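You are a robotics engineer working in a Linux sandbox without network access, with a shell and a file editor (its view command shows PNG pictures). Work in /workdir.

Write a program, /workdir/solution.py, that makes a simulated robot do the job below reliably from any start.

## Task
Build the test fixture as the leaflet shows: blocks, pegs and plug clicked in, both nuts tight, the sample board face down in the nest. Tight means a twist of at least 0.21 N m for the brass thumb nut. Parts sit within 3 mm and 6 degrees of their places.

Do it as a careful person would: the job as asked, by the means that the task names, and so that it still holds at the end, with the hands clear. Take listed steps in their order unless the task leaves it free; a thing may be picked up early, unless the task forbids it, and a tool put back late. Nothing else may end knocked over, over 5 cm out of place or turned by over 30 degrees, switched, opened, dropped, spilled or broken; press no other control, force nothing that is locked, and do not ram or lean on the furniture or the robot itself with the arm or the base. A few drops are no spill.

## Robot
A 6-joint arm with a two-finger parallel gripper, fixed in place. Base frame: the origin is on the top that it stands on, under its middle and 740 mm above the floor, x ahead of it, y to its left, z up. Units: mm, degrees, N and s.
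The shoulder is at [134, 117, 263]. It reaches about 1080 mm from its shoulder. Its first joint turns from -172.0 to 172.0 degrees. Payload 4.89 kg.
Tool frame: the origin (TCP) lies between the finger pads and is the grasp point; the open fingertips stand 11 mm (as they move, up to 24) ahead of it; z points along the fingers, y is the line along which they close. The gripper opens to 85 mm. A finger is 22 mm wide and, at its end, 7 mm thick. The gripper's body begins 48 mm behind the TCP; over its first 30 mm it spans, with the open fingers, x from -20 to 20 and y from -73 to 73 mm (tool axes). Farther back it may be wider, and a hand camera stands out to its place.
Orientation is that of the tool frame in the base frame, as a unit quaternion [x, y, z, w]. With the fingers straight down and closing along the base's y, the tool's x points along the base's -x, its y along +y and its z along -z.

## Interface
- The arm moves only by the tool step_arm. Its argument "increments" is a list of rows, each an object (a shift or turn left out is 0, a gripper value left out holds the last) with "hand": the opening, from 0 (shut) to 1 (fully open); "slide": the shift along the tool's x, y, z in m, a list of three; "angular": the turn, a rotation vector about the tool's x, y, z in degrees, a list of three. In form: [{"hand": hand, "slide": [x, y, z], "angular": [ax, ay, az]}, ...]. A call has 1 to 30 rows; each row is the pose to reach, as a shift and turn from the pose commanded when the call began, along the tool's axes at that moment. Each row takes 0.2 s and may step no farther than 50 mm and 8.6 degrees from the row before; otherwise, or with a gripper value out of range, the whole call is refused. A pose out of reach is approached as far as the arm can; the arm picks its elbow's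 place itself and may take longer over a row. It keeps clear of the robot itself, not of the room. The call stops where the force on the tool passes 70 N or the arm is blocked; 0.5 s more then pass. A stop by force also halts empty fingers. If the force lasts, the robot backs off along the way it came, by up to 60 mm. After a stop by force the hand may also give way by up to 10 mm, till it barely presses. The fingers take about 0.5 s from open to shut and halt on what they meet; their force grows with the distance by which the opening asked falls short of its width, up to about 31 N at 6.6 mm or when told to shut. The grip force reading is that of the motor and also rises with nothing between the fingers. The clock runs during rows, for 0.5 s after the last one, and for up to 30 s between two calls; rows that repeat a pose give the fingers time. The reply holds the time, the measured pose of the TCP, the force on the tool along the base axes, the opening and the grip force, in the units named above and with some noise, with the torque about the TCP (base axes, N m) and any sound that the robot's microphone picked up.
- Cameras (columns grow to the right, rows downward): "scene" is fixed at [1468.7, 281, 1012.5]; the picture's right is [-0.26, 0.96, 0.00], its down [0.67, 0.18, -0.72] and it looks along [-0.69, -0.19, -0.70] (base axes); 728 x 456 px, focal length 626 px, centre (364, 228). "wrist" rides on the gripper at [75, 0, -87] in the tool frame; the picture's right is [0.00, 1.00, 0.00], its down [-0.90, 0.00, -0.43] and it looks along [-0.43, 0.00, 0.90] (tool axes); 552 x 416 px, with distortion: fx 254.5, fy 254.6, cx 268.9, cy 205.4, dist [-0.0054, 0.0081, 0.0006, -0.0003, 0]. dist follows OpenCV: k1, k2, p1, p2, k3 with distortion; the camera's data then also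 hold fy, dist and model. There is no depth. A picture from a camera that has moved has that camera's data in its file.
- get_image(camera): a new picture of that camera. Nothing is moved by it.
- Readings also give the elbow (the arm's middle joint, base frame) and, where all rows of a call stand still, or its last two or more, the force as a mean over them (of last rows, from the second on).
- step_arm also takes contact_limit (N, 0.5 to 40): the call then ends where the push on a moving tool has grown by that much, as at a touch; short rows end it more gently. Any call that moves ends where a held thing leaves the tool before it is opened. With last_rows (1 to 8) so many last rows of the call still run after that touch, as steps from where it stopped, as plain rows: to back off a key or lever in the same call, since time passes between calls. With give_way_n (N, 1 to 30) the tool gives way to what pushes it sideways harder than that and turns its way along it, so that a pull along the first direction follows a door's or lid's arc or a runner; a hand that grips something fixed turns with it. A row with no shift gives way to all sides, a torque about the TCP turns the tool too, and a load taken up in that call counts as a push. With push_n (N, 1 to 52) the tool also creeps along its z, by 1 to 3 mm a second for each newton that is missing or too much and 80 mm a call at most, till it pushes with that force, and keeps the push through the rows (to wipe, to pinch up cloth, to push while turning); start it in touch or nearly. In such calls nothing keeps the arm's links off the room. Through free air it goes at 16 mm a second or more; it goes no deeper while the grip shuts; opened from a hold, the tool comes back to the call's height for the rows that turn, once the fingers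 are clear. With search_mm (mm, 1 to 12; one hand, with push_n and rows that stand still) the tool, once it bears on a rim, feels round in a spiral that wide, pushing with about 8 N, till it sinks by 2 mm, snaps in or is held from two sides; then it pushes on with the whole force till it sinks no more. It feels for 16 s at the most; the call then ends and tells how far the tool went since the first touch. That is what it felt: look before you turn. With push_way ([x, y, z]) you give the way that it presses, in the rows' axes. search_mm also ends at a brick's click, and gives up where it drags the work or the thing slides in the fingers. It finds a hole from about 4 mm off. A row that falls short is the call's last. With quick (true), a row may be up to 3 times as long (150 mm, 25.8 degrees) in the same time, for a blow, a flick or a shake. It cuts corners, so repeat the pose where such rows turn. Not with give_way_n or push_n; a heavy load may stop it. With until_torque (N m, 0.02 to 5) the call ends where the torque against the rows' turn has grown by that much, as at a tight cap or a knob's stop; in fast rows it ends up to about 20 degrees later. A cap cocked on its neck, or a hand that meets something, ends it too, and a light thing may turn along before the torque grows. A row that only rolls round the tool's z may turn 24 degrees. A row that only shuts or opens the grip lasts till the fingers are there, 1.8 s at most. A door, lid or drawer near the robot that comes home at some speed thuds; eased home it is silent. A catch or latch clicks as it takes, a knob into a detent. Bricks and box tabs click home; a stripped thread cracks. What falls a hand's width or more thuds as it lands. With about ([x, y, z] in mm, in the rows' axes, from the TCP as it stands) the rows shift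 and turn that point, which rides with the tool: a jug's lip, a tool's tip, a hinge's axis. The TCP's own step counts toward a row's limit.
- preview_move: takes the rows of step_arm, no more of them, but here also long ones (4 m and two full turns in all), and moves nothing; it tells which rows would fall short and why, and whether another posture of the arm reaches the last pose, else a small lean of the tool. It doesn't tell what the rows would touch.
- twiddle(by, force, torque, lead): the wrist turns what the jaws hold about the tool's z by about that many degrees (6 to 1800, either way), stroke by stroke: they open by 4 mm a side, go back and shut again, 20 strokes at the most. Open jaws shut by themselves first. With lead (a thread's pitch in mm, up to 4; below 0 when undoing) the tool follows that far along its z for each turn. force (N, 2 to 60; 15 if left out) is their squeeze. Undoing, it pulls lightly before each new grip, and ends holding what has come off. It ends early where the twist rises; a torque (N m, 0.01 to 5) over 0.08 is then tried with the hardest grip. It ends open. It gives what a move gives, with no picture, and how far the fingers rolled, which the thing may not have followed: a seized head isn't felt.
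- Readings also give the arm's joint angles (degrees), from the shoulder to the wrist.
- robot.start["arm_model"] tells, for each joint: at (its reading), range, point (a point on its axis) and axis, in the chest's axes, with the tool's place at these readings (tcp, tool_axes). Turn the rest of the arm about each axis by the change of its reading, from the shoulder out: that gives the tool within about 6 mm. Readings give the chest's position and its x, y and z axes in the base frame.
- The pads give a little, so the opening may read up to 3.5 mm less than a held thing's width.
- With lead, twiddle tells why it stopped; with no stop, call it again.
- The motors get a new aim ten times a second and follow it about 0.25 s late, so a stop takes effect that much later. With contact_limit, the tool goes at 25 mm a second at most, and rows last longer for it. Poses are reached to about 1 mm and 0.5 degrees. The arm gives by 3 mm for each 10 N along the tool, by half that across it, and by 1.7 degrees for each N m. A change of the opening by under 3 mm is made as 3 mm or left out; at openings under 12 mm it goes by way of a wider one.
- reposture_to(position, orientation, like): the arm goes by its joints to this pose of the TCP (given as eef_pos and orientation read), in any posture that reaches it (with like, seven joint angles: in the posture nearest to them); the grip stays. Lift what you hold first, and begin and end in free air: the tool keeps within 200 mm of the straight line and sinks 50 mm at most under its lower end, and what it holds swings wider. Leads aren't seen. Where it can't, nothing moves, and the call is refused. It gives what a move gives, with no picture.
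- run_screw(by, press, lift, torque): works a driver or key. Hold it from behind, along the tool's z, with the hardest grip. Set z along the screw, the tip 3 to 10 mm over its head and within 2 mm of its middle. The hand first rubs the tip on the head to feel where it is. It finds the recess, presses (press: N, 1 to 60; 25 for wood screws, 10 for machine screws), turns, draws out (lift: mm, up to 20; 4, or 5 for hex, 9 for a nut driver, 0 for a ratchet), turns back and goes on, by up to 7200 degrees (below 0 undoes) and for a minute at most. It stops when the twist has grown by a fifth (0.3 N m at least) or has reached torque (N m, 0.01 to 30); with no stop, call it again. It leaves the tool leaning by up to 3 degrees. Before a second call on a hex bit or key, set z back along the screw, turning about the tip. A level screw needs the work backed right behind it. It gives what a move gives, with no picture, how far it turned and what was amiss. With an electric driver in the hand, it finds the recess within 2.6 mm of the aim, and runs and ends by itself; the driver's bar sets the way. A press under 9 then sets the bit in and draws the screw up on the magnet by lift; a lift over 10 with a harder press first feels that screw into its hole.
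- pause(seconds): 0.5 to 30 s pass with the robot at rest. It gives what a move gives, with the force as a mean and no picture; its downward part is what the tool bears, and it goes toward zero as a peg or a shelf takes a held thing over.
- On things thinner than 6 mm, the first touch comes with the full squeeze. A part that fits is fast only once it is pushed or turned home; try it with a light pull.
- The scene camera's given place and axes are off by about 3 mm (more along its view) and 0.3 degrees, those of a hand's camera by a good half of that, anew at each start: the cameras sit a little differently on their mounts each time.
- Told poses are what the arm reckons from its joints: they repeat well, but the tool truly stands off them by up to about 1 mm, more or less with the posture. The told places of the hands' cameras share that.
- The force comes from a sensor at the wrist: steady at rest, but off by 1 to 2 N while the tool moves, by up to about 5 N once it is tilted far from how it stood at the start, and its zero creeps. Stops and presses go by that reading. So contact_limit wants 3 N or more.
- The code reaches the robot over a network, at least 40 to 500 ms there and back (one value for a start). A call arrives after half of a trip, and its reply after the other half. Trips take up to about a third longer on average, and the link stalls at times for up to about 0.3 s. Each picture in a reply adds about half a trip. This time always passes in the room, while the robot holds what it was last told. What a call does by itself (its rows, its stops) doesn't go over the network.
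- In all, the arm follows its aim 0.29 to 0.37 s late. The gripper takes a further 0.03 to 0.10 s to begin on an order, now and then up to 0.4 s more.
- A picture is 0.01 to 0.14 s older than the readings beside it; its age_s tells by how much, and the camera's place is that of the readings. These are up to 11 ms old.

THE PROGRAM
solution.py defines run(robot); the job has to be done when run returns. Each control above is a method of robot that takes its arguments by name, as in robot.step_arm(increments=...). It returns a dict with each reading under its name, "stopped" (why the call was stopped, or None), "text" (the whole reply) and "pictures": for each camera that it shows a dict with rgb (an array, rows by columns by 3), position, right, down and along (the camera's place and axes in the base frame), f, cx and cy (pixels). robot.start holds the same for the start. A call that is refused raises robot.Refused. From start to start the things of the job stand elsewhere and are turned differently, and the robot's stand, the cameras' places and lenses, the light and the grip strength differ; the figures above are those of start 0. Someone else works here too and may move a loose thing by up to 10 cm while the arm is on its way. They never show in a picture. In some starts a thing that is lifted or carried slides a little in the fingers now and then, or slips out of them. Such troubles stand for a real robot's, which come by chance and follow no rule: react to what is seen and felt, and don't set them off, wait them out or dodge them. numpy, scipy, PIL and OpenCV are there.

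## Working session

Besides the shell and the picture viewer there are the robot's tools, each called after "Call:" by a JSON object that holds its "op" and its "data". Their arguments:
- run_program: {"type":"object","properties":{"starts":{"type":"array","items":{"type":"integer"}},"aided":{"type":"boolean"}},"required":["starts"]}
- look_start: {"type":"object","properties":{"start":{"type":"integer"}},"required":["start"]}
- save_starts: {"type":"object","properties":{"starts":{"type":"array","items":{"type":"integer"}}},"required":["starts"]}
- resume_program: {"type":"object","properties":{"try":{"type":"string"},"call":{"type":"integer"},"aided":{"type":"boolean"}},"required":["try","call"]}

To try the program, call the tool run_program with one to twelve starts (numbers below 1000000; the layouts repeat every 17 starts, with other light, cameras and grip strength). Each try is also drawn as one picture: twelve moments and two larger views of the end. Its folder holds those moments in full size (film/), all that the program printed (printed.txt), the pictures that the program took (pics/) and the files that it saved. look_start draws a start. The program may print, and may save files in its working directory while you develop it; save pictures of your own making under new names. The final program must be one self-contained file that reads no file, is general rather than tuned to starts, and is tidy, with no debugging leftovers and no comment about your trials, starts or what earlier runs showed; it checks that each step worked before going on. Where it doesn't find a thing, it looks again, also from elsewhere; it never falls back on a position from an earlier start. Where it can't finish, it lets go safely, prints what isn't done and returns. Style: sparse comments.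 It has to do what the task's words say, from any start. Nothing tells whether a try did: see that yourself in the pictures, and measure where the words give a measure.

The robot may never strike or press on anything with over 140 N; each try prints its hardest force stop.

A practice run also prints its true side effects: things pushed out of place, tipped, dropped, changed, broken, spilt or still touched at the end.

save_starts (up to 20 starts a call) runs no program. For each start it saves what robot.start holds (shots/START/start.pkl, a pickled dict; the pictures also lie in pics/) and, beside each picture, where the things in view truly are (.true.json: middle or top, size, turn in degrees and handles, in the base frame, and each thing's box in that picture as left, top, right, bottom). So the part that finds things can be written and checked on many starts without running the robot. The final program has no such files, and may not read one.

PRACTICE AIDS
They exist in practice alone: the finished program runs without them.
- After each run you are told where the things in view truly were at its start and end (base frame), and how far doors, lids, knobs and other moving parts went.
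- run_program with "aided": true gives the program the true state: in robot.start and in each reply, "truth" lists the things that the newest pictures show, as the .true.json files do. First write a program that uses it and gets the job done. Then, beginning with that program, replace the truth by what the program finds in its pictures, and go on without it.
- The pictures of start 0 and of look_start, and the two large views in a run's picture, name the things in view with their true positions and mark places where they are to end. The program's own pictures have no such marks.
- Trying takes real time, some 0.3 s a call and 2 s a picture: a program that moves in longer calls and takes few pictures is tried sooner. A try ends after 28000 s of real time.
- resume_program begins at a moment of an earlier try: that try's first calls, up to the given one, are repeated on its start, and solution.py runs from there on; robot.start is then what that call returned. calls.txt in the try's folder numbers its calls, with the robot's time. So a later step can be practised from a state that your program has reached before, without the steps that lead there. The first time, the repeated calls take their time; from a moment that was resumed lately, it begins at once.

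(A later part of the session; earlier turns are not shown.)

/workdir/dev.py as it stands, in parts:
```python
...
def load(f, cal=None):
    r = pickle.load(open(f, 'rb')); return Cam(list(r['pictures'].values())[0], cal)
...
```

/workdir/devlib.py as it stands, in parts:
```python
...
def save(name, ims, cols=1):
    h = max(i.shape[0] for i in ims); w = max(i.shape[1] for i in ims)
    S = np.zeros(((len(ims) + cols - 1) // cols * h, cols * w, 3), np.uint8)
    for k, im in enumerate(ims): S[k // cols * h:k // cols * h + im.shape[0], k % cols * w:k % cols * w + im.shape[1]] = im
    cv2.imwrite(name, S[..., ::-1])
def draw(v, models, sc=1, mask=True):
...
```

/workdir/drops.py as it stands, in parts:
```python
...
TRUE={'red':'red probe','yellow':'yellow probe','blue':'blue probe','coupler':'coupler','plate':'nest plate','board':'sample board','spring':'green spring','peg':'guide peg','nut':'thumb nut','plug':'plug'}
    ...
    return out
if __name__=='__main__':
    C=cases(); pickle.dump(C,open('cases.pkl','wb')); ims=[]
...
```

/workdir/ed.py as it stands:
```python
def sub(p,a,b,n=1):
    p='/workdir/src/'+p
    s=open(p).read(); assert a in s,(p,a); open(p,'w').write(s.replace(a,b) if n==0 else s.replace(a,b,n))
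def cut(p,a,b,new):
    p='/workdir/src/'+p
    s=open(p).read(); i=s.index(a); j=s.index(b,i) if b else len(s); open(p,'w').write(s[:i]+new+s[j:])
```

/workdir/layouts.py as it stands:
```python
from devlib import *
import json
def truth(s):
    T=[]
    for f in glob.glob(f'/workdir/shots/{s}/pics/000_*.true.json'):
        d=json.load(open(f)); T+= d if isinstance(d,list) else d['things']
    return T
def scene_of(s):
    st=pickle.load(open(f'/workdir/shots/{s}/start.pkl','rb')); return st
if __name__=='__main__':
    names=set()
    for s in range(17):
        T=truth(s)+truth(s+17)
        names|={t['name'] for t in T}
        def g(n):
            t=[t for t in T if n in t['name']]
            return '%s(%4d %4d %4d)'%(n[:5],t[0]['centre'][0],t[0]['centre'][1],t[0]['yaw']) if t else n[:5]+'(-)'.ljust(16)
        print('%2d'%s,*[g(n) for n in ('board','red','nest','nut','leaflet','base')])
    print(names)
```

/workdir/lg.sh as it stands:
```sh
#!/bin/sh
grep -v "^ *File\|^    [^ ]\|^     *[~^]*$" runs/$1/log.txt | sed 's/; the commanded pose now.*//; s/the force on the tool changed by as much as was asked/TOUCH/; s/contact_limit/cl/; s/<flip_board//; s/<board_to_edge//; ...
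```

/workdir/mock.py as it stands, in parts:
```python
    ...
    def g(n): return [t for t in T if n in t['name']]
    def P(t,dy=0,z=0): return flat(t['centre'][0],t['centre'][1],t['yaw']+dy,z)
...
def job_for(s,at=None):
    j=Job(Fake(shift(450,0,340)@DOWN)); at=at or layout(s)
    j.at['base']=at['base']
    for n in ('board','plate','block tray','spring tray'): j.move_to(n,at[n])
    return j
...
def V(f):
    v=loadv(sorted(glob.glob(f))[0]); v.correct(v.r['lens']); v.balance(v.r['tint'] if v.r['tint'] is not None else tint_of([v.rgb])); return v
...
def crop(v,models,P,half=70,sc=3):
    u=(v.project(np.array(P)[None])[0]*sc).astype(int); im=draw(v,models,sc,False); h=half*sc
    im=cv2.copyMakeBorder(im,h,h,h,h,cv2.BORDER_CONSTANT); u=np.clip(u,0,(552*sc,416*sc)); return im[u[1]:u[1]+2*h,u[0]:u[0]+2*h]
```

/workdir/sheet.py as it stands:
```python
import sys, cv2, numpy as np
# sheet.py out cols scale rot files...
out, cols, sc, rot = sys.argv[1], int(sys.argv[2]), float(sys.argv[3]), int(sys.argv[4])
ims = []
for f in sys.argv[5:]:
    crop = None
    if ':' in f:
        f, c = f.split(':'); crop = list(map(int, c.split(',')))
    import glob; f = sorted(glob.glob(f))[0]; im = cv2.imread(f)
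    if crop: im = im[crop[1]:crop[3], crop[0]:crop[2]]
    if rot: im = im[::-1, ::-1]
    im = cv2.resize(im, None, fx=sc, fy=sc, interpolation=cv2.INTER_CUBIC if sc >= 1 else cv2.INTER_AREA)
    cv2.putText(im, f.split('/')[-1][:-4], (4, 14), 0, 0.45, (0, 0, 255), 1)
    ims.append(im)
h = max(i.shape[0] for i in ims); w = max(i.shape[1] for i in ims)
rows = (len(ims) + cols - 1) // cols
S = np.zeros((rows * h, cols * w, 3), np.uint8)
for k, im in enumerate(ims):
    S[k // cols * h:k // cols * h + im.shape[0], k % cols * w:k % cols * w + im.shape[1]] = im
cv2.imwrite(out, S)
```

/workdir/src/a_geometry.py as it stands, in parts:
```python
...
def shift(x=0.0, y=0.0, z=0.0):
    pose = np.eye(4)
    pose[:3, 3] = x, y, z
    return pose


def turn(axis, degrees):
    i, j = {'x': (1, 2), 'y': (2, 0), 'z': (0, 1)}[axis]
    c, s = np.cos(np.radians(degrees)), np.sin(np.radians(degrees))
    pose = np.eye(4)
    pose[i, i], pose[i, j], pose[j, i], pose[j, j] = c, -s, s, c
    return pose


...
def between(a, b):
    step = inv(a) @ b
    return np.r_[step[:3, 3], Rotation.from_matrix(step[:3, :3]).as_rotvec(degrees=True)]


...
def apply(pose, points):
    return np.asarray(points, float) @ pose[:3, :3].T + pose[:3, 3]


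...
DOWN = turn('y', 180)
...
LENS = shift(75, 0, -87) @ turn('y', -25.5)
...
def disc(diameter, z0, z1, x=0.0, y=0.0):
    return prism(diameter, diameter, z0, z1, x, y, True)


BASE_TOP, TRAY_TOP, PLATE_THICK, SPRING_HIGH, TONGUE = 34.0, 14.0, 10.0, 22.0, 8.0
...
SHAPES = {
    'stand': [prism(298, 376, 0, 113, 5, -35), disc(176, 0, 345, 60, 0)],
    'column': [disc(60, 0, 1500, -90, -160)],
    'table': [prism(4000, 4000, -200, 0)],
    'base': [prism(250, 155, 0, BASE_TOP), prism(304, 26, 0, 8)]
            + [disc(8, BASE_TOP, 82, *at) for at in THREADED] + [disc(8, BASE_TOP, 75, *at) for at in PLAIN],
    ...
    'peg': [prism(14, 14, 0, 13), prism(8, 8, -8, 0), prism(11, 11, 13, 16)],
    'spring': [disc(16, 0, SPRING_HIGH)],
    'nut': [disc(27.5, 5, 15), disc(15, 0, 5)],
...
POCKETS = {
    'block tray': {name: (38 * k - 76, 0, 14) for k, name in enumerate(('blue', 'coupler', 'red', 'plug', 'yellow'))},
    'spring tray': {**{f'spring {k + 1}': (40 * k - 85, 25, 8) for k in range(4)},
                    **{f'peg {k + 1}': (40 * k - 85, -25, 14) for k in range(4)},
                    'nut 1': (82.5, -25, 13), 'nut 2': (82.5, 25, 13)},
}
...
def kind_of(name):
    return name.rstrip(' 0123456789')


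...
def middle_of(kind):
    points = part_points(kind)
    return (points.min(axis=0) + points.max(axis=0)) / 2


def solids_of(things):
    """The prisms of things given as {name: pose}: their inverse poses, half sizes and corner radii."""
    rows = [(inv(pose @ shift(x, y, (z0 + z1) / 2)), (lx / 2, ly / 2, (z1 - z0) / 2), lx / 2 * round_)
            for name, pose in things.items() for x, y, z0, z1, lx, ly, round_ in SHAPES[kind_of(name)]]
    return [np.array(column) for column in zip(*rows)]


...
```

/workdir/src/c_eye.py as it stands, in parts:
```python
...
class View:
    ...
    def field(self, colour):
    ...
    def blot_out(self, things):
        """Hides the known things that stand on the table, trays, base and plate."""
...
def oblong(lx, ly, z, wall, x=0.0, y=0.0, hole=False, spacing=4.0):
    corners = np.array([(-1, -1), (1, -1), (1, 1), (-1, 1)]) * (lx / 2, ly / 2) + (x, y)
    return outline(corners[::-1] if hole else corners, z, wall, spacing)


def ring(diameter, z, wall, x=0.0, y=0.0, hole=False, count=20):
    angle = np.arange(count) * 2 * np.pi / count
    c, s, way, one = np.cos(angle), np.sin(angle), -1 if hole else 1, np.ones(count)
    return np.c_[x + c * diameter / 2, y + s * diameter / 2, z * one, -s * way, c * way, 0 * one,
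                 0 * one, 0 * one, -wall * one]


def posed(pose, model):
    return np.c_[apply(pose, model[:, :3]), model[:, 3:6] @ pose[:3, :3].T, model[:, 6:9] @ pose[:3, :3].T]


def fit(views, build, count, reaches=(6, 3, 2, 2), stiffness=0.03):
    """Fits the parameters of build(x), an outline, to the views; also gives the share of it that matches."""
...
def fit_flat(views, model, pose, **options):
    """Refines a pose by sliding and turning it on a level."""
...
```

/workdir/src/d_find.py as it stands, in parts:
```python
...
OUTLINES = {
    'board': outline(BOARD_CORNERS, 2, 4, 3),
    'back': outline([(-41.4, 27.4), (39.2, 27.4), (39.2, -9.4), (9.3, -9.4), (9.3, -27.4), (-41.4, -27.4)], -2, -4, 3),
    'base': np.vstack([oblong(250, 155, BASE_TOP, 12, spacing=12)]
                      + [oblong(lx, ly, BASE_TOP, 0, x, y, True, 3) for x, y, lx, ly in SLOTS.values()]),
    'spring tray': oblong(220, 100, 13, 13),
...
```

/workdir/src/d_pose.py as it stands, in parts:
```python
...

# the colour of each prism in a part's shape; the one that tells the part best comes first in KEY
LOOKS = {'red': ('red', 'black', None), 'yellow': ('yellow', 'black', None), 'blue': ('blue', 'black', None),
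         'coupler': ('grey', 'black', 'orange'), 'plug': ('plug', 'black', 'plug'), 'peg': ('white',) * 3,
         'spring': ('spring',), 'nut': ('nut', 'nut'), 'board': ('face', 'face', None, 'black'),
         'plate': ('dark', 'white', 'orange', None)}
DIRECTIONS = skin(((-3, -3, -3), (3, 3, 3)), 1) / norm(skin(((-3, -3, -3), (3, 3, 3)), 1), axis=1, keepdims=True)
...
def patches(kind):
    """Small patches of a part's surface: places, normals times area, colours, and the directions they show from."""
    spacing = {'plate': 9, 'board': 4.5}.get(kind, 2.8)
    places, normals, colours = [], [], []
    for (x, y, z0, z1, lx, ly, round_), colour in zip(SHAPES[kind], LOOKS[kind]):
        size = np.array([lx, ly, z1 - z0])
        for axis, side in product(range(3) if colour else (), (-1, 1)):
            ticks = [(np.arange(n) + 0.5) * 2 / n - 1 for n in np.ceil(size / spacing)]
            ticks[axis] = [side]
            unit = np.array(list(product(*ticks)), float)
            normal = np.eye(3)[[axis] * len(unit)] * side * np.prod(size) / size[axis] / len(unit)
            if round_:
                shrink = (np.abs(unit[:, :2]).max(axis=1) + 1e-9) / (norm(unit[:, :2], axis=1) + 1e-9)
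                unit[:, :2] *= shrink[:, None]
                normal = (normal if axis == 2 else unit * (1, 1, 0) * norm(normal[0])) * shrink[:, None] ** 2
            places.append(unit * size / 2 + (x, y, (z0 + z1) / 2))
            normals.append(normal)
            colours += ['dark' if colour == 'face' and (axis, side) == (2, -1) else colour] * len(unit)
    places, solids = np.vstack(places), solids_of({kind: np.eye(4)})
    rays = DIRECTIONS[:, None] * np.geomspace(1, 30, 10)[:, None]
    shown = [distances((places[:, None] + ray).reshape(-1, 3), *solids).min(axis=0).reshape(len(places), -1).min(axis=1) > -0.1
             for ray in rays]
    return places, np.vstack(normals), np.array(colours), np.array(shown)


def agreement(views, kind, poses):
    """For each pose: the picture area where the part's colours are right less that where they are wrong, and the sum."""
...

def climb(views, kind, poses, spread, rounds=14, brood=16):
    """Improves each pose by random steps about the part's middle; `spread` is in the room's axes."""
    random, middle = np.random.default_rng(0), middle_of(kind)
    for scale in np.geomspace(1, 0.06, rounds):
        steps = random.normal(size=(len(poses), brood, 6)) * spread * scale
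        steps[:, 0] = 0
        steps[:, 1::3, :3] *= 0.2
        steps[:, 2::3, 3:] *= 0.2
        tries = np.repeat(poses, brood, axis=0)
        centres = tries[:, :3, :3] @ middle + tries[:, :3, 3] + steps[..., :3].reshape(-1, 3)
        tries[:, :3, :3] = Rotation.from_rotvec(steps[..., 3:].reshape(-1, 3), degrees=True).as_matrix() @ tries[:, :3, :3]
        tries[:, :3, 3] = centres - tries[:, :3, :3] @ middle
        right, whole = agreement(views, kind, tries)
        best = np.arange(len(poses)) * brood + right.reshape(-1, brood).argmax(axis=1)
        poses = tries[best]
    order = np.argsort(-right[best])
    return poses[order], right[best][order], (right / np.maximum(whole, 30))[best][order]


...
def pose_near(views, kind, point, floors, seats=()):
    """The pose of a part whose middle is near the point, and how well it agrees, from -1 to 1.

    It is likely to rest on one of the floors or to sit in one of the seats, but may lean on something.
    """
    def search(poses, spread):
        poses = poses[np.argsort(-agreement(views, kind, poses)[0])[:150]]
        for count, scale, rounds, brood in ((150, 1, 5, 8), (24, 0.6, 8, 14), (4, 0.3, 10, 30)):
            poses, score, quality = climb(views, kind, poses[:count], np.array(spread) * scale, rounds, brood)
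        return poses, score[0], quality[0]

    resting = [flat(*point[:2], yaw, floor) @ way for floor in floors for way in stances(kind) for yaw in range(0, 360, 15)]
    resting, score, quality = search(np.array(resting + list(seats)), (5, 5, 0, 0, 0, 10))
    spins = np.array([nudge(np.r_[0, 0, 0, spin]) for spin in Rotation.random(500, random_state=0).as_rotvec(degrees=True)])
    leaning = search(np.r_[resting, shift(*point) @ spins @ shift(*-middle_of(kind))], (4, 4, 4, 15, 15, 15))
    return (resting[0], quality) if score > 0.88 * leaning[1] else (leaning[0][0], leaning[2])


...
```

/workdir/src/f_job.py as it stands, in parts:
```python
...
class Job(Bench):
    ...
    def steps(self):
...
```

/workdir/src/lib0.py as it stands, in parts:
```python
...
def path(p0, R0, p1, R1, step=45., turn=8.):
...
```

View /workdir/v/a.png

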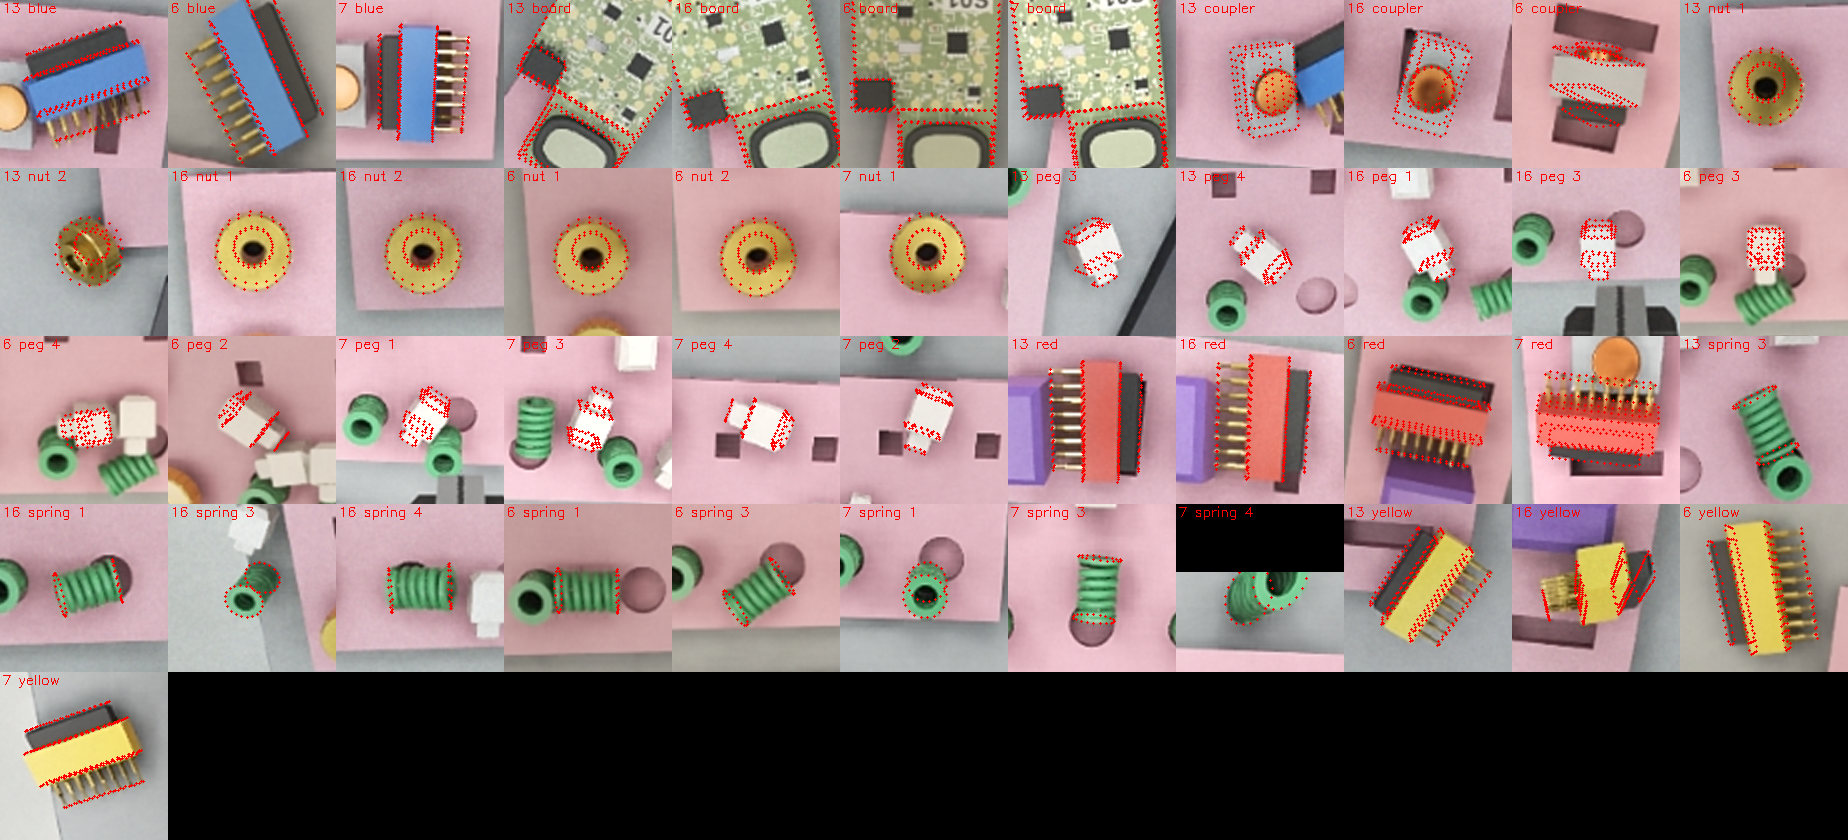

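```bash
cd /workdir && python - <<'E'
from ed import *
sub('a_geometry.py',"'spring': [disc(16, 0, SPRING_HIGH)]","'spring': [disc(15, 0, SPRING_HIGH)]")
sub('d_pose.py',"def climb(views, kind, poses, spread, rounds=14, brood=16):","def climb(views, kind, poses, spread, rounds=12, brood=30, axes=np.eye(3)):")
sub('d_pose.py',"`spread` is in the room's axes.","`spread` (mm, degrees) is along the axes.")
sub('d_pose.py',"""        tries = np.repeat(poses, brood, axis=0)
        centres = tries[:, :3, :3] @ middle + tries[:, :3, 3] + steps[..., :3].reshape(-1, 3)
        tries[:, :3, :3] = Rotation.from_rotvec(steps[..., 3:].reshape(-1, 3), degrees=True).as_matrix() @ tries[:, :3, :3]
""","""        slides, spins = (steps.reshape(-1, 2, 3) @ axes.T).transpose(1, 0, 2)
        tries = np.repeat(poses, brood, axis=0)
        centres = tries[:, :3, :3] @ middle + tries[:, :3, 3] + slides
        tries[:, :3, :3] = Rotation.from_rotvec(spins, degrees=True).as_matrix() @ tries[:, :3, :3]
""")
sub('d_pose.py',"score > 0.88 * leaning","score > 0.93 * leaning")
E
cat > t15.py <<'E'
from mock import *
from drops import TRUE
import collections, multiprocessing as mp
def one(f):
    fs=sorted(glob.glob(os.path.dirname(f)+'/*.pkl')); k=fs.index(f)
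    nxt=pickle.load(open(fs[k+1],'rb')) if k+1<len(fs) else None
    if not nxt or not nxt['held']: return
    name=nxt['held']; kind=kind_of(name); v=V(f); at=v.r['at']
    if name not in v.r['in_tray']: return
    tray=v.r['in_tray'][name]; old=at[tray]
    pose,q=fit_flat([v],OUTLINES[tray],old,reaches=(8,4,2,2)); P=pose@shift(*POCKETS[tray][name])
    v.blot_out({n:p for n,p in at.items() if n!=name})
    Q,s,qq=climb([v],kind,P[None],np.array((2,2,0,0,0,0))); Q=Q[0]
    T=[t for t in v.truth if TRUE[kind] in t['name']]
    if not T: return
    m=apply(P,middle_of(kind)); t=min(T,key=lambda t:norm(t['centre']-m)); R=old[:3,:3].T
    e=lambda X:(R@(apply(X,middle_of(kind))-t['centre']))[:2]
    return kind,f[5:20],e(at[name]),e(P),e(Q),qq[0],q
if __name__=='__main__':
    R=[r for r in mp.Pool(2).map(one,sorted(glob.glob('runs/02[235]_*/*_fetch_*.pkl'))) if r]; D=collections.defaultdict(list)
    for r in R: D[r[0]].append(r)
    for k,L in D.items():
        print(k,len(L),*['%s mean %s max %.1f |'%(n,np.mean([r[i] for r in L],0).round(1),max(norm(r[i]) for r in L)) for i,n in((2,'old'),(3,'tray'),(4,'part'))],'q min %.2f trayq min %.2f'%(min(r[5] for r in L),min(r[6] for r in L)))
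E
export OMP_NUM_THREADS=1 OPENBLAS_NUM_THREADS=1; time python t15.py; grep -l "search<" runs/*/log.txt
```

```text
red 7 old mean [0.6 0. ] max 1.6 | tray mean [ 0.5 -0.2] max 1.2 | part mean [ 0.3 -0.2] max 1.3 | q min 0.74 trayq min 0.85
yellow 7 old mean [0.6 0.1] max 1.5 | tray mean [0.3 0.2] max 1.1 | part mean [1.7 0.1] max 5.5 | q min 0.50 trayq min 0.91
blue 7 old mean [ 0.2 -0.2] max 1.3 | tray mean [ 0.6 -0.3] max 1.5 | part mean [ 1.2 -0.3] max 4.4 | q min 0.42 trayq min 0.93
coupler 8 old mean [0.7 0.2] max 1.5 | tray mean [0.4 0.2] max 1.6 | part mean [0.8 0.2] max 1.7 | q min 0.30 trayq min 0.91
spring 28 old mean [-0.3  0.4] max 3.0 | tray mean [-0.1  0.1] max 4.1 | part mean [ 0.4 -0.2] max 1.8 | q min 0.51 trayq min 0.78
nut 8 old mean [ 0.4 -0. ] max 1.8 | tray mean [ 0.8 -0.2] max 1.8 | part mean [ 0.4 -0.5] max 1.9 | q min 0.23 trayq min 0.86
peg 13 old mean [ 0.1 -0.1] max 1.5 | tray mean [ 0.2 -0. ] max 1.2 | part mean [ 0.5 -0.2] max 1.9 | q min 0.89 trayq min 0.83
runs/023_start1/log.txt
runs/024_start16/log.txt
real	0m8.397s
user	0m14.621s
sys	0m0.552s
```

```bash
cd /workdir && cat > t16.py <<'E'
from mock import *
ims=[]
def wire(kind,P):
    m=[]
    for x,y,z0,z1,lx,ly,r in SHAPES[kind]:
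        for z in (z0,z1): m.append(ring(lx,z,0,x,y) if r else oblong(lx,ly,z,0,x,y,spacing=4))
    return posed(P,np.vstack(m))
for f in sorted(glob.glob('runs/02[35]_start[013]/*_fetch_*.pkl')):
    fs=sorted(glob.glob(os.path.dirname(f)+'/*.pkl')); k=fs.index(f)
    nxt=pickle.load(open(fs[k+1],'rb')) if k+1<len(fs) else None
    if not nxt or nxt['held'] not in ('yellow','blue','coupler','nut 1'): continue
    name=nxt['held']; kind=kind_of(name); v=V(f); at=v.r['at']; P=at[name]
    v.blot_out({n:p for n,p in at.items() if n!=name})
    Q,s,qq=climb([v],kind,P[None],np.array((2,2,0,0,0,0))); Q=Q[0]
    ims.append(crop(v,[wire(kind,Q)],P[:3,3]+(0,0,8),45,2).copy())
    v.rgb=np.stack([v.field(LOOKS[kind][0])*255,v.field('black')*255,v.free*90],-1).astype(np.uint8); ims.append(crop(v,[],P[:3,3]+(0,0,8),45,2).copy())
save('v/a.png',ims[:40],8)
E
python t16.py
```

```text
(no output)
```

View /workdir/v/a.png

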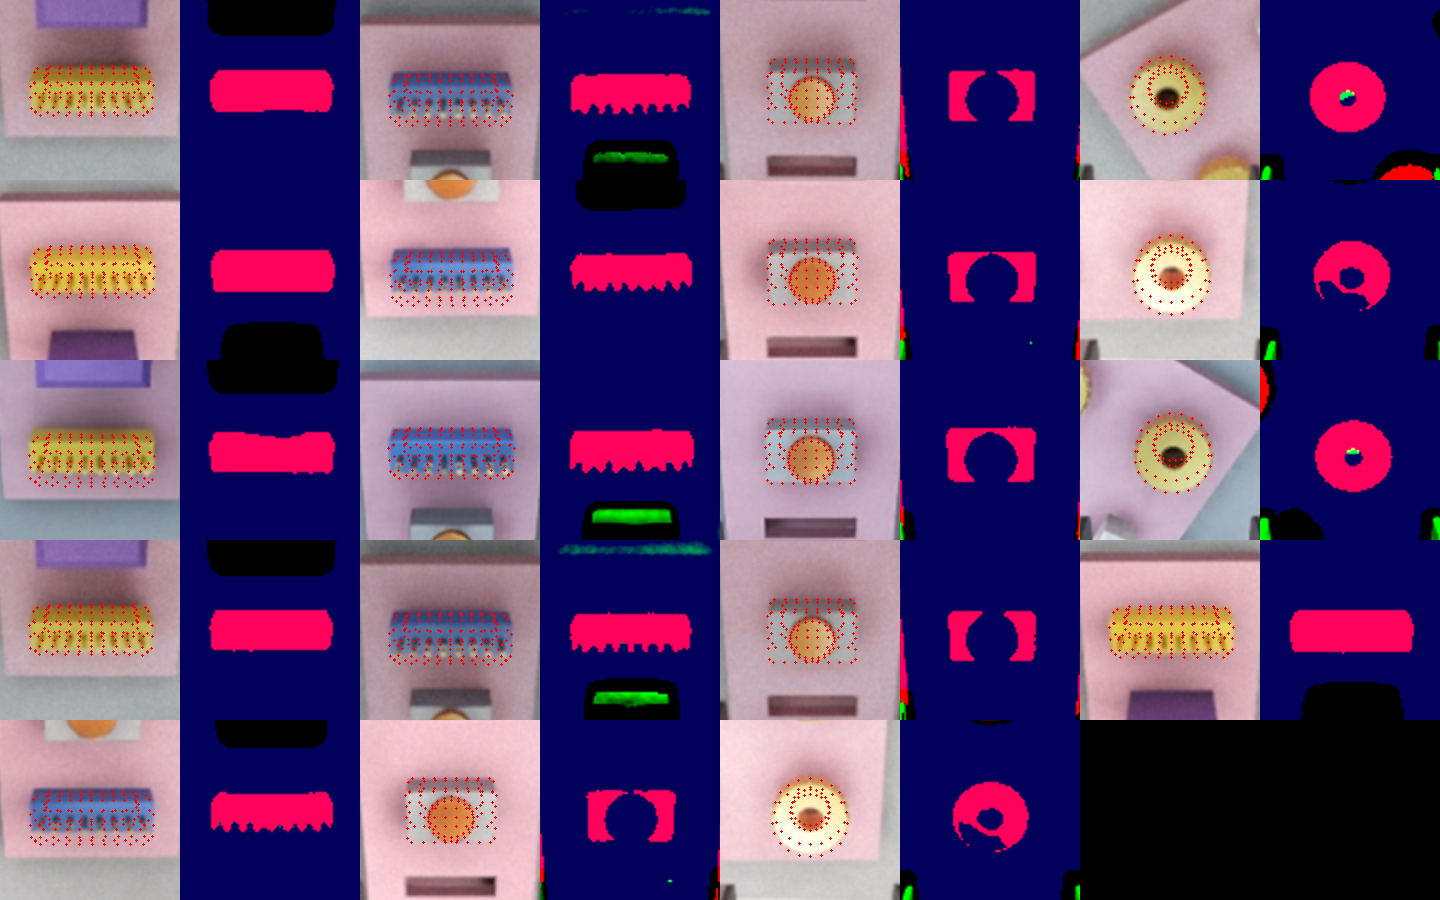

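```bash
cd /workdir && python - <<'E'
from ed import *
sub('d_pose.py',"'board': ('face', 'face', None, 'black')","'board': ('face', 'face', 'any', 'black')")
sub('d_pose.py',"'plate': ('dark', 'white', 'orange', None)","'plate': ('dark', 'white', 'orange', 'dark')")
sub('d_pose.py',"# the colour of each prism in a part's shape; the one that tells the part best comes first in KEY","# the colour of each prism in a part's shape; the row of pins has none, one sees through it")
sub('d_pose.py',"range(3) if colour else ()","range(3) if colour not in (None, 'any') else ()")
sub('d_pose.py',"places, solids = np.vstack(places), solids_of({kind: np.eye(4)})","places = np.vstack(places)\n    solids = [column[[colour is not None for colour in LOOKS[kind]]] for column in solids_of({kind: np.eye(4)})]")
E
cat > t17.py <<'E'
from mock import *
from drops import TRUE
import collections, multiprocessing as mp
def wire(kind,P):
    m=[]
    for x,y,z0,z1,lx,ly,r in SHAPES[kind]:
        for z in (z0,z1): m.append(ring(lx,z,0,x,y) if r else oblong(lx,ly,z,0,x,y,spacing=4))
    return posed(P,np.vstack(m))
def one(f):
    v=V(f); r=v.r; name=r['held']
    if not name: return
    kind=kind_of(name); P=r['tool']@r['in_hand']; T=[t for t in v.truth if TRUE[kind] in t['name']]
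    if not T: return
    m=apply(P,middle_of(kind)); t=min(T,key=lambda t:norm(t['centre']-m)); R=r['tool'][:3,:3]
    if kind in('plate','board'):
        model=OUTLINES[kind] if (kind=='plate' or apply(inv(P),v.pose[:3,3])[2]>0) else OUTLINES['back']
        pad=r['tool']@shift(z=10)
        mv=lambda x:pad@shift(x[0],0,x[1])@turn('y',x[2])@inv(pad)@P
        x,q=fit([v],lambda x:posed(mv(x),model),3,reaches=(8,5,3,2),stiffness=.3); Q=mv(x); g=0
    else:
        s0=agreement([v],kind,P[None])[0][0]
        Q,s,q=climb([v],kind,P[None],np.array((1.5,0,2,0,3,0)),axes=R); Q=Q[0]; q=q[0]; g=s[0]/max(s0,1)
    e=lambda X:(R.T@(t['centre']-apply(X,middle_of(kind)))).round(1); tl=lambda X:np.degrees(np.arccos(np.clip(X[2,2],-1,1)))
    return kind,'%s %-8s nominal %s t%+.0f  fitted %s t%+.1f q%.2f gain %.2f'%(f[5:20],name,e(P),t['tilt']-tl(P),e(Q),t['tilt']-tl(Q),q,g),crop(v,[wire(kind,Q)],m,40 if kind!='plate' else 80,2 if kind!='plate' else 1).copy(),norm(e(P)),norm(e(Q)),abs(t['tilt']-tl(P)),abs(t['tilt']-tl(Q))
if __name__=='__main__':
    R=[r for r in mp.Pool(2).map(one,sorted(glob.glob('runs/02[235]_*/*_check_*.pkl'))) if r]; R.sort(key=lambda r:r[0]); D=collections.defaultdict(list)
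    for r in R: D[r[0]].append(r)
    for k,L in D.items():
        print(k,len(L),'nominal',np.percentile([r[3] for r in L],[50,100]).round(1),np.percentile([r[5] for r in L],[50,100]).round(1),'fitted',np.percentile([r[4] for r in L],[50,100]).round(1),np.percentile([r[6] for r in L],[50,100]).round(1))
        if k in('plate','board'): print('\n'.join(r[1] for r in L if max(r[3:])>1.9 or k=='plate'))
    save('v/a.png',[r[2] for k,L in D.items() for r in L[:5 if k!='board' else 15]],10)
E
export OMP_NUM_THREADS=1 OPENBLAS_NUM_THREADS=1; time python t17.py
```

```text
blue 7 nominal [1.  2.1] [0.2 0.3] fitted [3.1 4.3] [ 9.6 10.9]
board 26 nominal [1.  5.5] [0.2 4. ] fitted [2.2 6. ] [ 1.9 10.2]
022_start1/009_ board    nominal [-0.6 -0.3  0.1] t-0  fitted [-1.7 -0.3 -2.7] t-6.8 q0.44 gain 0.00
022_start1/012_ board    nominal [0.2 0.1 1.2] t-0  fitted [ 2.4  0.1 -3.4] t-2.1 q0.49 gain 0.00
022_start2/012_ board    nominal [ 0.4 -0.2 -0.9] t+1  fitted [-1.1 -0.2 -1.9] t-0.4 q0.76 gain 0.00
022_start2/016_ board    nominal [-0.2 -0.5  0.8] t-0  fitted [ 2.6 -0.5 -4.3] t+7.2 q0.48 gain 0.00
023_start0/013_ board    nominal [ 4.8 -1.4  2.3] t-4  fitted [ 3.8 -1.4  1.8] t-10.2 q0.58 gain 0.00
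023_start1/009_ board    nominal [-0.5 -0.8 -0.1] t+1  fitted [-1.9 -0.8 -1.9] t-4.1 q0.38 gain 0.00
023_start1/012_ board    nominal [ 0.4 -0.3  0.2] t-0  fitted [ 3.4 -0.3 -4.9] t-2.6 q0.51 gain 0.00
023_start1/013_ board    nominal [-0.7 -0.1  1. ] t+0  fitted [-0.8 -0.1 -1.5] t+3.7 q0.66 gain 0.00
023_start3/012_ board    nominal [-0.5  0.1  0.3] t-0  fitted [-2.6  0.1  1.6] t-6.3 q0.44 gain 0.00
023_start3/015_ board    nominal [-0.4 -0.7  0.1] t-0  fitted [ 1.5 -0.7 -3. ] t-1.9 q0.48 gain 0.00
023_start3/016_ board    nominal [ 0.2  0.7 -0. ] t+0  fitted [-0.4  0.7 -1.9] t+3.3 q0.66 gain 0.00
023_start4/012_ board    nominal [ 0.5 -0.2  1. ] t+3  fitted [ 2.7 -0.2 -2.5] t+0.8 q0.63 gain 0.00
023_start4/015_ board    nominal [-0.5 -0.5 -0.6] t+1  fitted [ 0.4 -0.5 -2.9] t-0.8 q0.54 gain 0.00
025_start0/013_ board    nominal [ 1.4 -1.6  0.3] t-0  fitted [-1.4 -1.6 -0.6] t+2.4 q0.52 gain 0.00
025_start1/009_ board    nominal [-0.  -0.3 -0.5] t-0  fitted [-1.6 -0.3 -4.2] t-9.1 q0.37 gain 0.00
025_start1/013_ board    nominal [ 0.2 -0.6  1.5] t-0  fitted [-1.5 -0.6  0.1] t+2.4 q0.54 gain 0.00
025_start1/064_ board    nominal [-0.5 -0.  -1.9] t+0  fitted [ 0.2 -0.  -2.1] t+0.1 q0.78 gain 0.00
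025_start1/065_ board    nominal [ 0.  -0.1 -1.5] t-1  fitted [ 2.8 -0.1 -2.5] t-0.8 q0.72 gain 0.00
coupler 7 nominal [1.  1.5] [0.2 0.4] fitted [2.3 4. ] [ 8.3 10.2]
nut 8 nominal [1.1 1.7] [0.7 0.8] fitted [ 4.9 11.1] [ 6.3 11.6]
peg 12 nominal [0.8 1.7] [0.2 0.8] fitted [4.5 6.7] [10.8 18.8]
plate 7 nominal [1.3 5.1] [0.4 0.7] fitted [1.8 3.3] [0.5 0.9]
022_start2/046_ plate    nominal [-0.4  0.6  0.4] t-0  fitted [ 0.8  0.6 -2. ] t-0.6 q0.55 gain 0.00
023_start0/040_ plate    nominal [0.8 0.6 0. ] t-0  fitted [ 1.   0.6 -0.7] t-0.9 q0.66 gain 0.00
023_start1/040_ plate    nominal [ 0.5 -0.6 -1. ] t-0  fitted [ 0.1 -0.6 -1.2] t-0.5 q0.64 gain 0.00
023_start3/043_ plate    nominal [ 0.6 -1.1 -0.1] t-0  fitted [ 0.7 -1.1 -0.5] t-0.2 q0.82 gain 0.00
025_start0/040_ plate    nominal [0.9 0.4 5. ] t+1  fitted [ 2.   0.4 -1.8] t-0.4 q0.42 gain 0.00
025_start0/041_ plate    nominal [0.8 0.4 3.1] t+1  fitted [ 1.6  0.4 -2.9] t+0.2 q0.65 gain 0.00
025_start1/040_ plate    nominal [ 0.  -1.1 -1.1] t+1  fitted [ 0.5 -1.1 -1.4] t+0.6 q0.83 gain 0.00
red 7 nominal [1.  1.6] [0.3 0.4] fitted [2.7 5.1] [7.7 8. ]
spring 27 nominal [0.7 4.7] [0.3 0.9] fitted [3.  7.5] [ 4.6 12.9]
yellow 7 nominal [0.8 1.6] [0.2 0.7] fitted [2.1 3.3] [3.3 7.5]
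real	0m6.085s
user	0m10.597s
sys	0m0.343s
```

View /workdir/v/a.png

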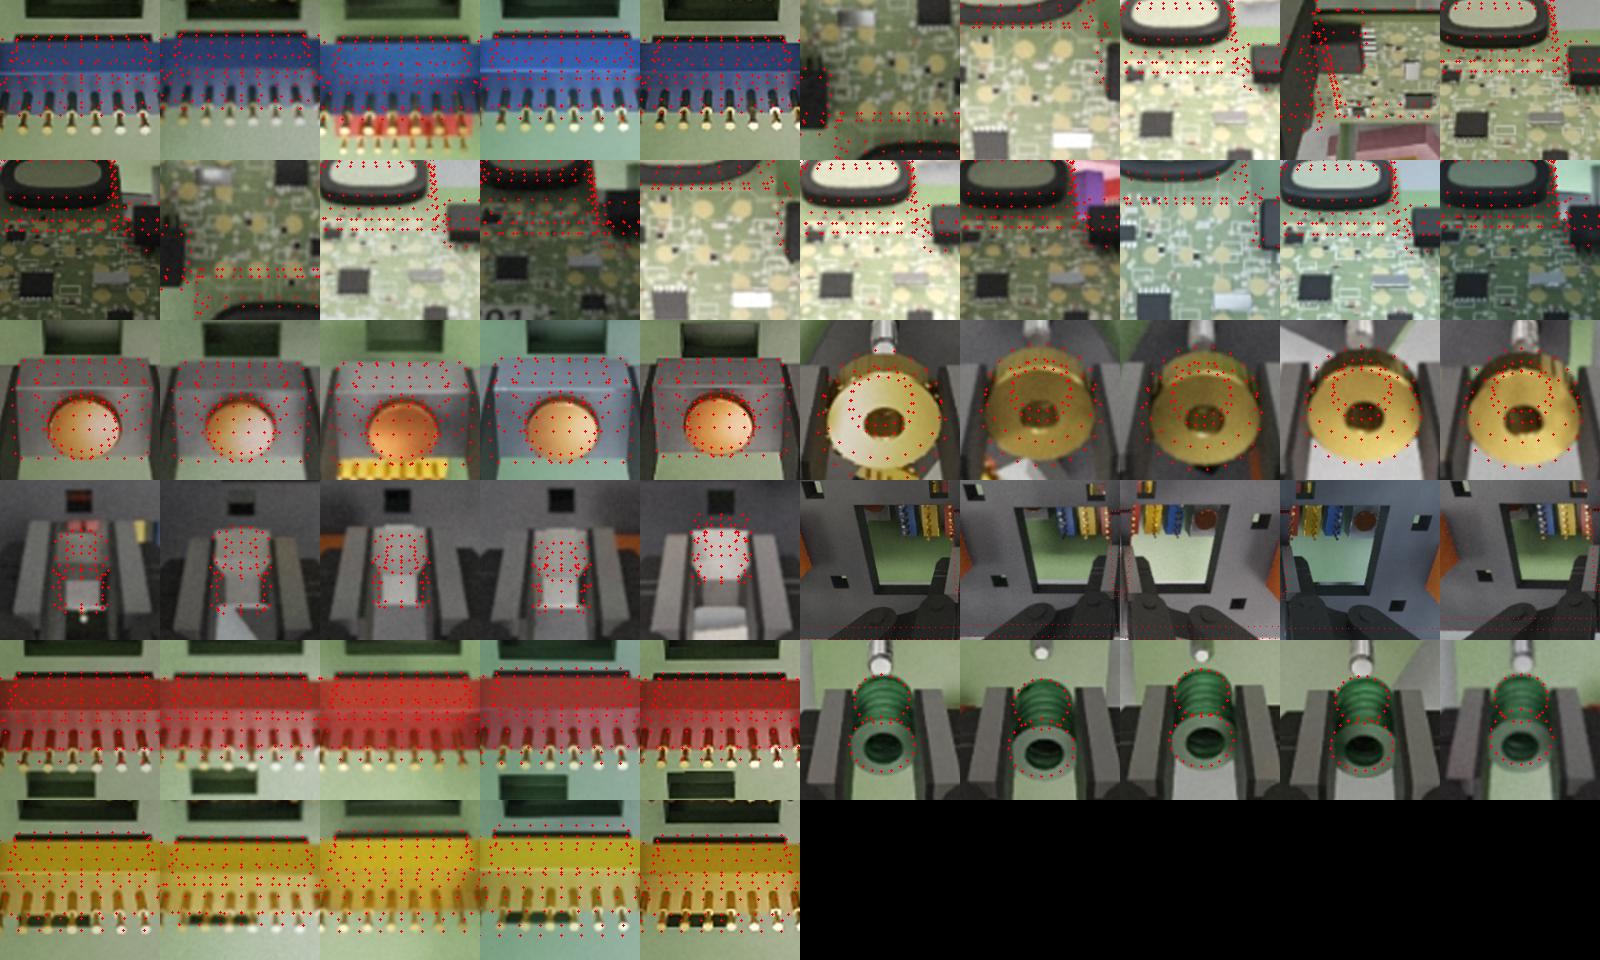

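```bash
cd /workdir && ./lg.sh 024_start8 260 | grep -n -B3 -A3 "TROUBLE\|at its end\|at the end" | head -40; python - <<'E'
from mock import *
import pickle
print(pickle.load(open('shots/0/start.pkl','rb'))['arm_model'])
j=job_for(0)
for tilt in (-40,-25,-15,0,15,30,45):
    tool=DOWN@turn('y',tilt); eye=tool@LENS@turn('y',14); g=shift(*-apply(eye,(0,0,170)))@tool
    print(tilt,'ray %.0f'%np.degrees(np.arccos(-eye[2,2])),'tips z %.0f'%apply(g,(0,0,24))[2],'cam z %.0f'%apply(g@LENS,(0,0,0))[2])
E
python sheet.py v/a.png 3 0.8 0 runs/025_start0/00[2-4]*.png
```

```text
43-21 t58 grasp<take<fetch 3  [367.7,-854.0,38.1] F [-0.6,0.0,0.5] tq [-0.01,-0.07,0.04] o 43.9 g 32.6 
44-22 PIC 008_take_blue HELD blue off(tool) [-1.06 -0.72 -0.01] tilt 0/0 yaw 90.0/90
45-23 t60 fetch 9  [367.7,-854.2,108.2] F [-0.6,0.1,-0.9] tq [0.0,-0.07,0.01] o 43.9 g 32.8 
46:24 t62  3  [369.0,-855.3,98.0] F [-0.5,0.6,0.2] tq [-0.07,-0.08,0.01] o 43.9 g 32.7 out of reach,approached as far as the arm can: row 2 (row 2: joint 3 at its end (1 is at the shoulder); short by 5.0 mm and 2.0 degrees)
47-25 t63 so 1  [368.8,-855.2,98.1] F [-0.6,0.3,0.1] tq [-0.03,-0.08,0.02] o 49.0 g 0.1 
48:TROUBLE ('no free way',) travel
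49-Traceback (most recent call last):
50-<run_path>.Trouble: no free way
51-
{'at': [-32.33, 11.87, 0.0, 103.12, 114.92, 90.04, -32.28], 'range': [[-170.0, 170.0], [-95.0, 112.0], [0.0, 0.0], [2.0, 164.0], [-66.0, 273.0], [-170.0, 170.0], [-175.0, 175.0]], 'point': [[60.0, 0.0, 0.0], [133.8, 116.6, 0.0], [133.8, 116.6, 0.0], [137.6, -40.9, 415.9], [437.8, -230.9, 250.3], [505.8, -123.6, 250.3], [590.1, -177.1, 150.2]], 'axis': [[0.0, 0.0, 1.0], [0.5349, 0.8449, 0.0], [0.0, 0.0, 0.0], [0.5349, 0.8449, 0.0], [-0.5349, -0.8449, 0.0], [-0.8449, 0.5349, 0.0013], [-0.0015, 0.0001, -1.0]], 'slides': [False, False, False, False, False, False, False], 'tcp': [589.9, -177.1, 8.1], 'tool_axes': [[-1.0, 0.0009, 0.0015], [0.0009, 1.0, 0.0001], [-0.0015, 0.0001, -1.0]]}
-40 ray 52 tips z 69 cam z 106
-25 ray 36 tips z 68 cam z 137
-15 ray 26 tips z 64 cam z 152
0 ray 11 tips z 56 cam z 167
15 ray 3 tips z 43 cam z 170
30 ray 18 tips z 28 cam z 161
45 ray 33 tips z 10 cam z 142
```

View /workdir/v/a.png

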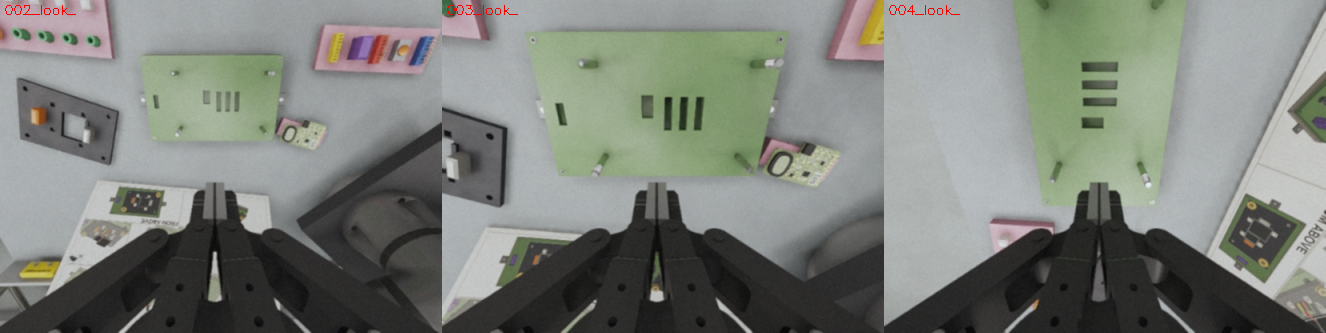

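```bash
cd /workdir && ls runs/02[234]_*/*leaflet*.png | head -12; cat > t18.py <<'E'
from mock import *
ims=[]
for f in sorted(glob.glob('runs/02[234]_*/*leaflet*.pkl'))[:9]:
    v=V(f); L=v.r['at']['leaflet']; P,q=fit_flat([v],OUTLINES['leaflet'],L,reaches=(8,4,2)); print(f,between(L,P).round(1),'%.2f'%q,[t['centre'] for t in v.truth if 'leaflet' in t['name']],apply(L,(0,150,-3)).round())
    ims.append(draw(v,[posed(L,OUTLINES['leaflet'])],1,False))
save('v/a.png',ims,3)
E
python t18.py
```

```text
runs/022_start2/002_move_leaflet_.png
runs/022_start2/003_move_leaflet_.png
runs/022_start2/004_move_leaflet_.png
runs/023_start3/002_move_leaflet_.png
runs/023_start3/003_move_leaflet_.png
runs/023_start3/004_move_leaflet_.png
runs/023_start4/002_move_leaflet_.png
runs/023_start4/003_move_leaflet_.png
runs/023_start4/004_move_leaflet_.png
runs/024_start13/002_move_leaflet_.png
runs/024_start13/003_move_leaflet_.png
runs/024_start13/004_move_leaflet_.png
runs/022_start2/002_move_leaflet_.pkl [553.4   6.1 -10.5   0.    0.    0. ] 0.80 [] [301. 299. 135.]
runs/022_start2/003_move_leaflet_.pkl [-191.7    0.    -0.1    0.     0.1    0.1] 0.73 [] [301. 299. 135.]
runs/022_start2/004_move_leaflet_.pkl [ 5.  -0.2  0.4  0.   0.2  0.1] 0.48 [] [323. 353. 136.]
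runs/023_start3/002_move_leaflet_.pkl [-0.2  1.1 -1.9  0.  -0.5 -0.3] 0.86 [] [289. 301. 135.]
runs/023_start3/003_move_leaflet_.pkl [ 1.3  3.2 -5.6  0.  -0.2 -0.1] 0.44 [] [289. 301. 135.]
runs/023_start3/004_move_leaflet_.pkl [ 0.   1.  -1.7 -0.  -0.9 -0.5] 0.10 [] [308. 349. 136.]
runs/023_start4/002_move_leaflet_.pkl [ 4.5  0.4 -0.7  0.   0.3  0.2] 0.64 [] [279. 260. 135.]
runs/023_start4/003_move_leaflet_.pkl [166.5   3.   -5.2   0.    1.    0.6] 0.68 [] [279. 260. 135.]
runs/023_start4/004_move_leaflet_.pkl [-5.8  2.5 -4.4  0.  -0.2 -0.1] 0.86 [] [309. 352. 136.]
```

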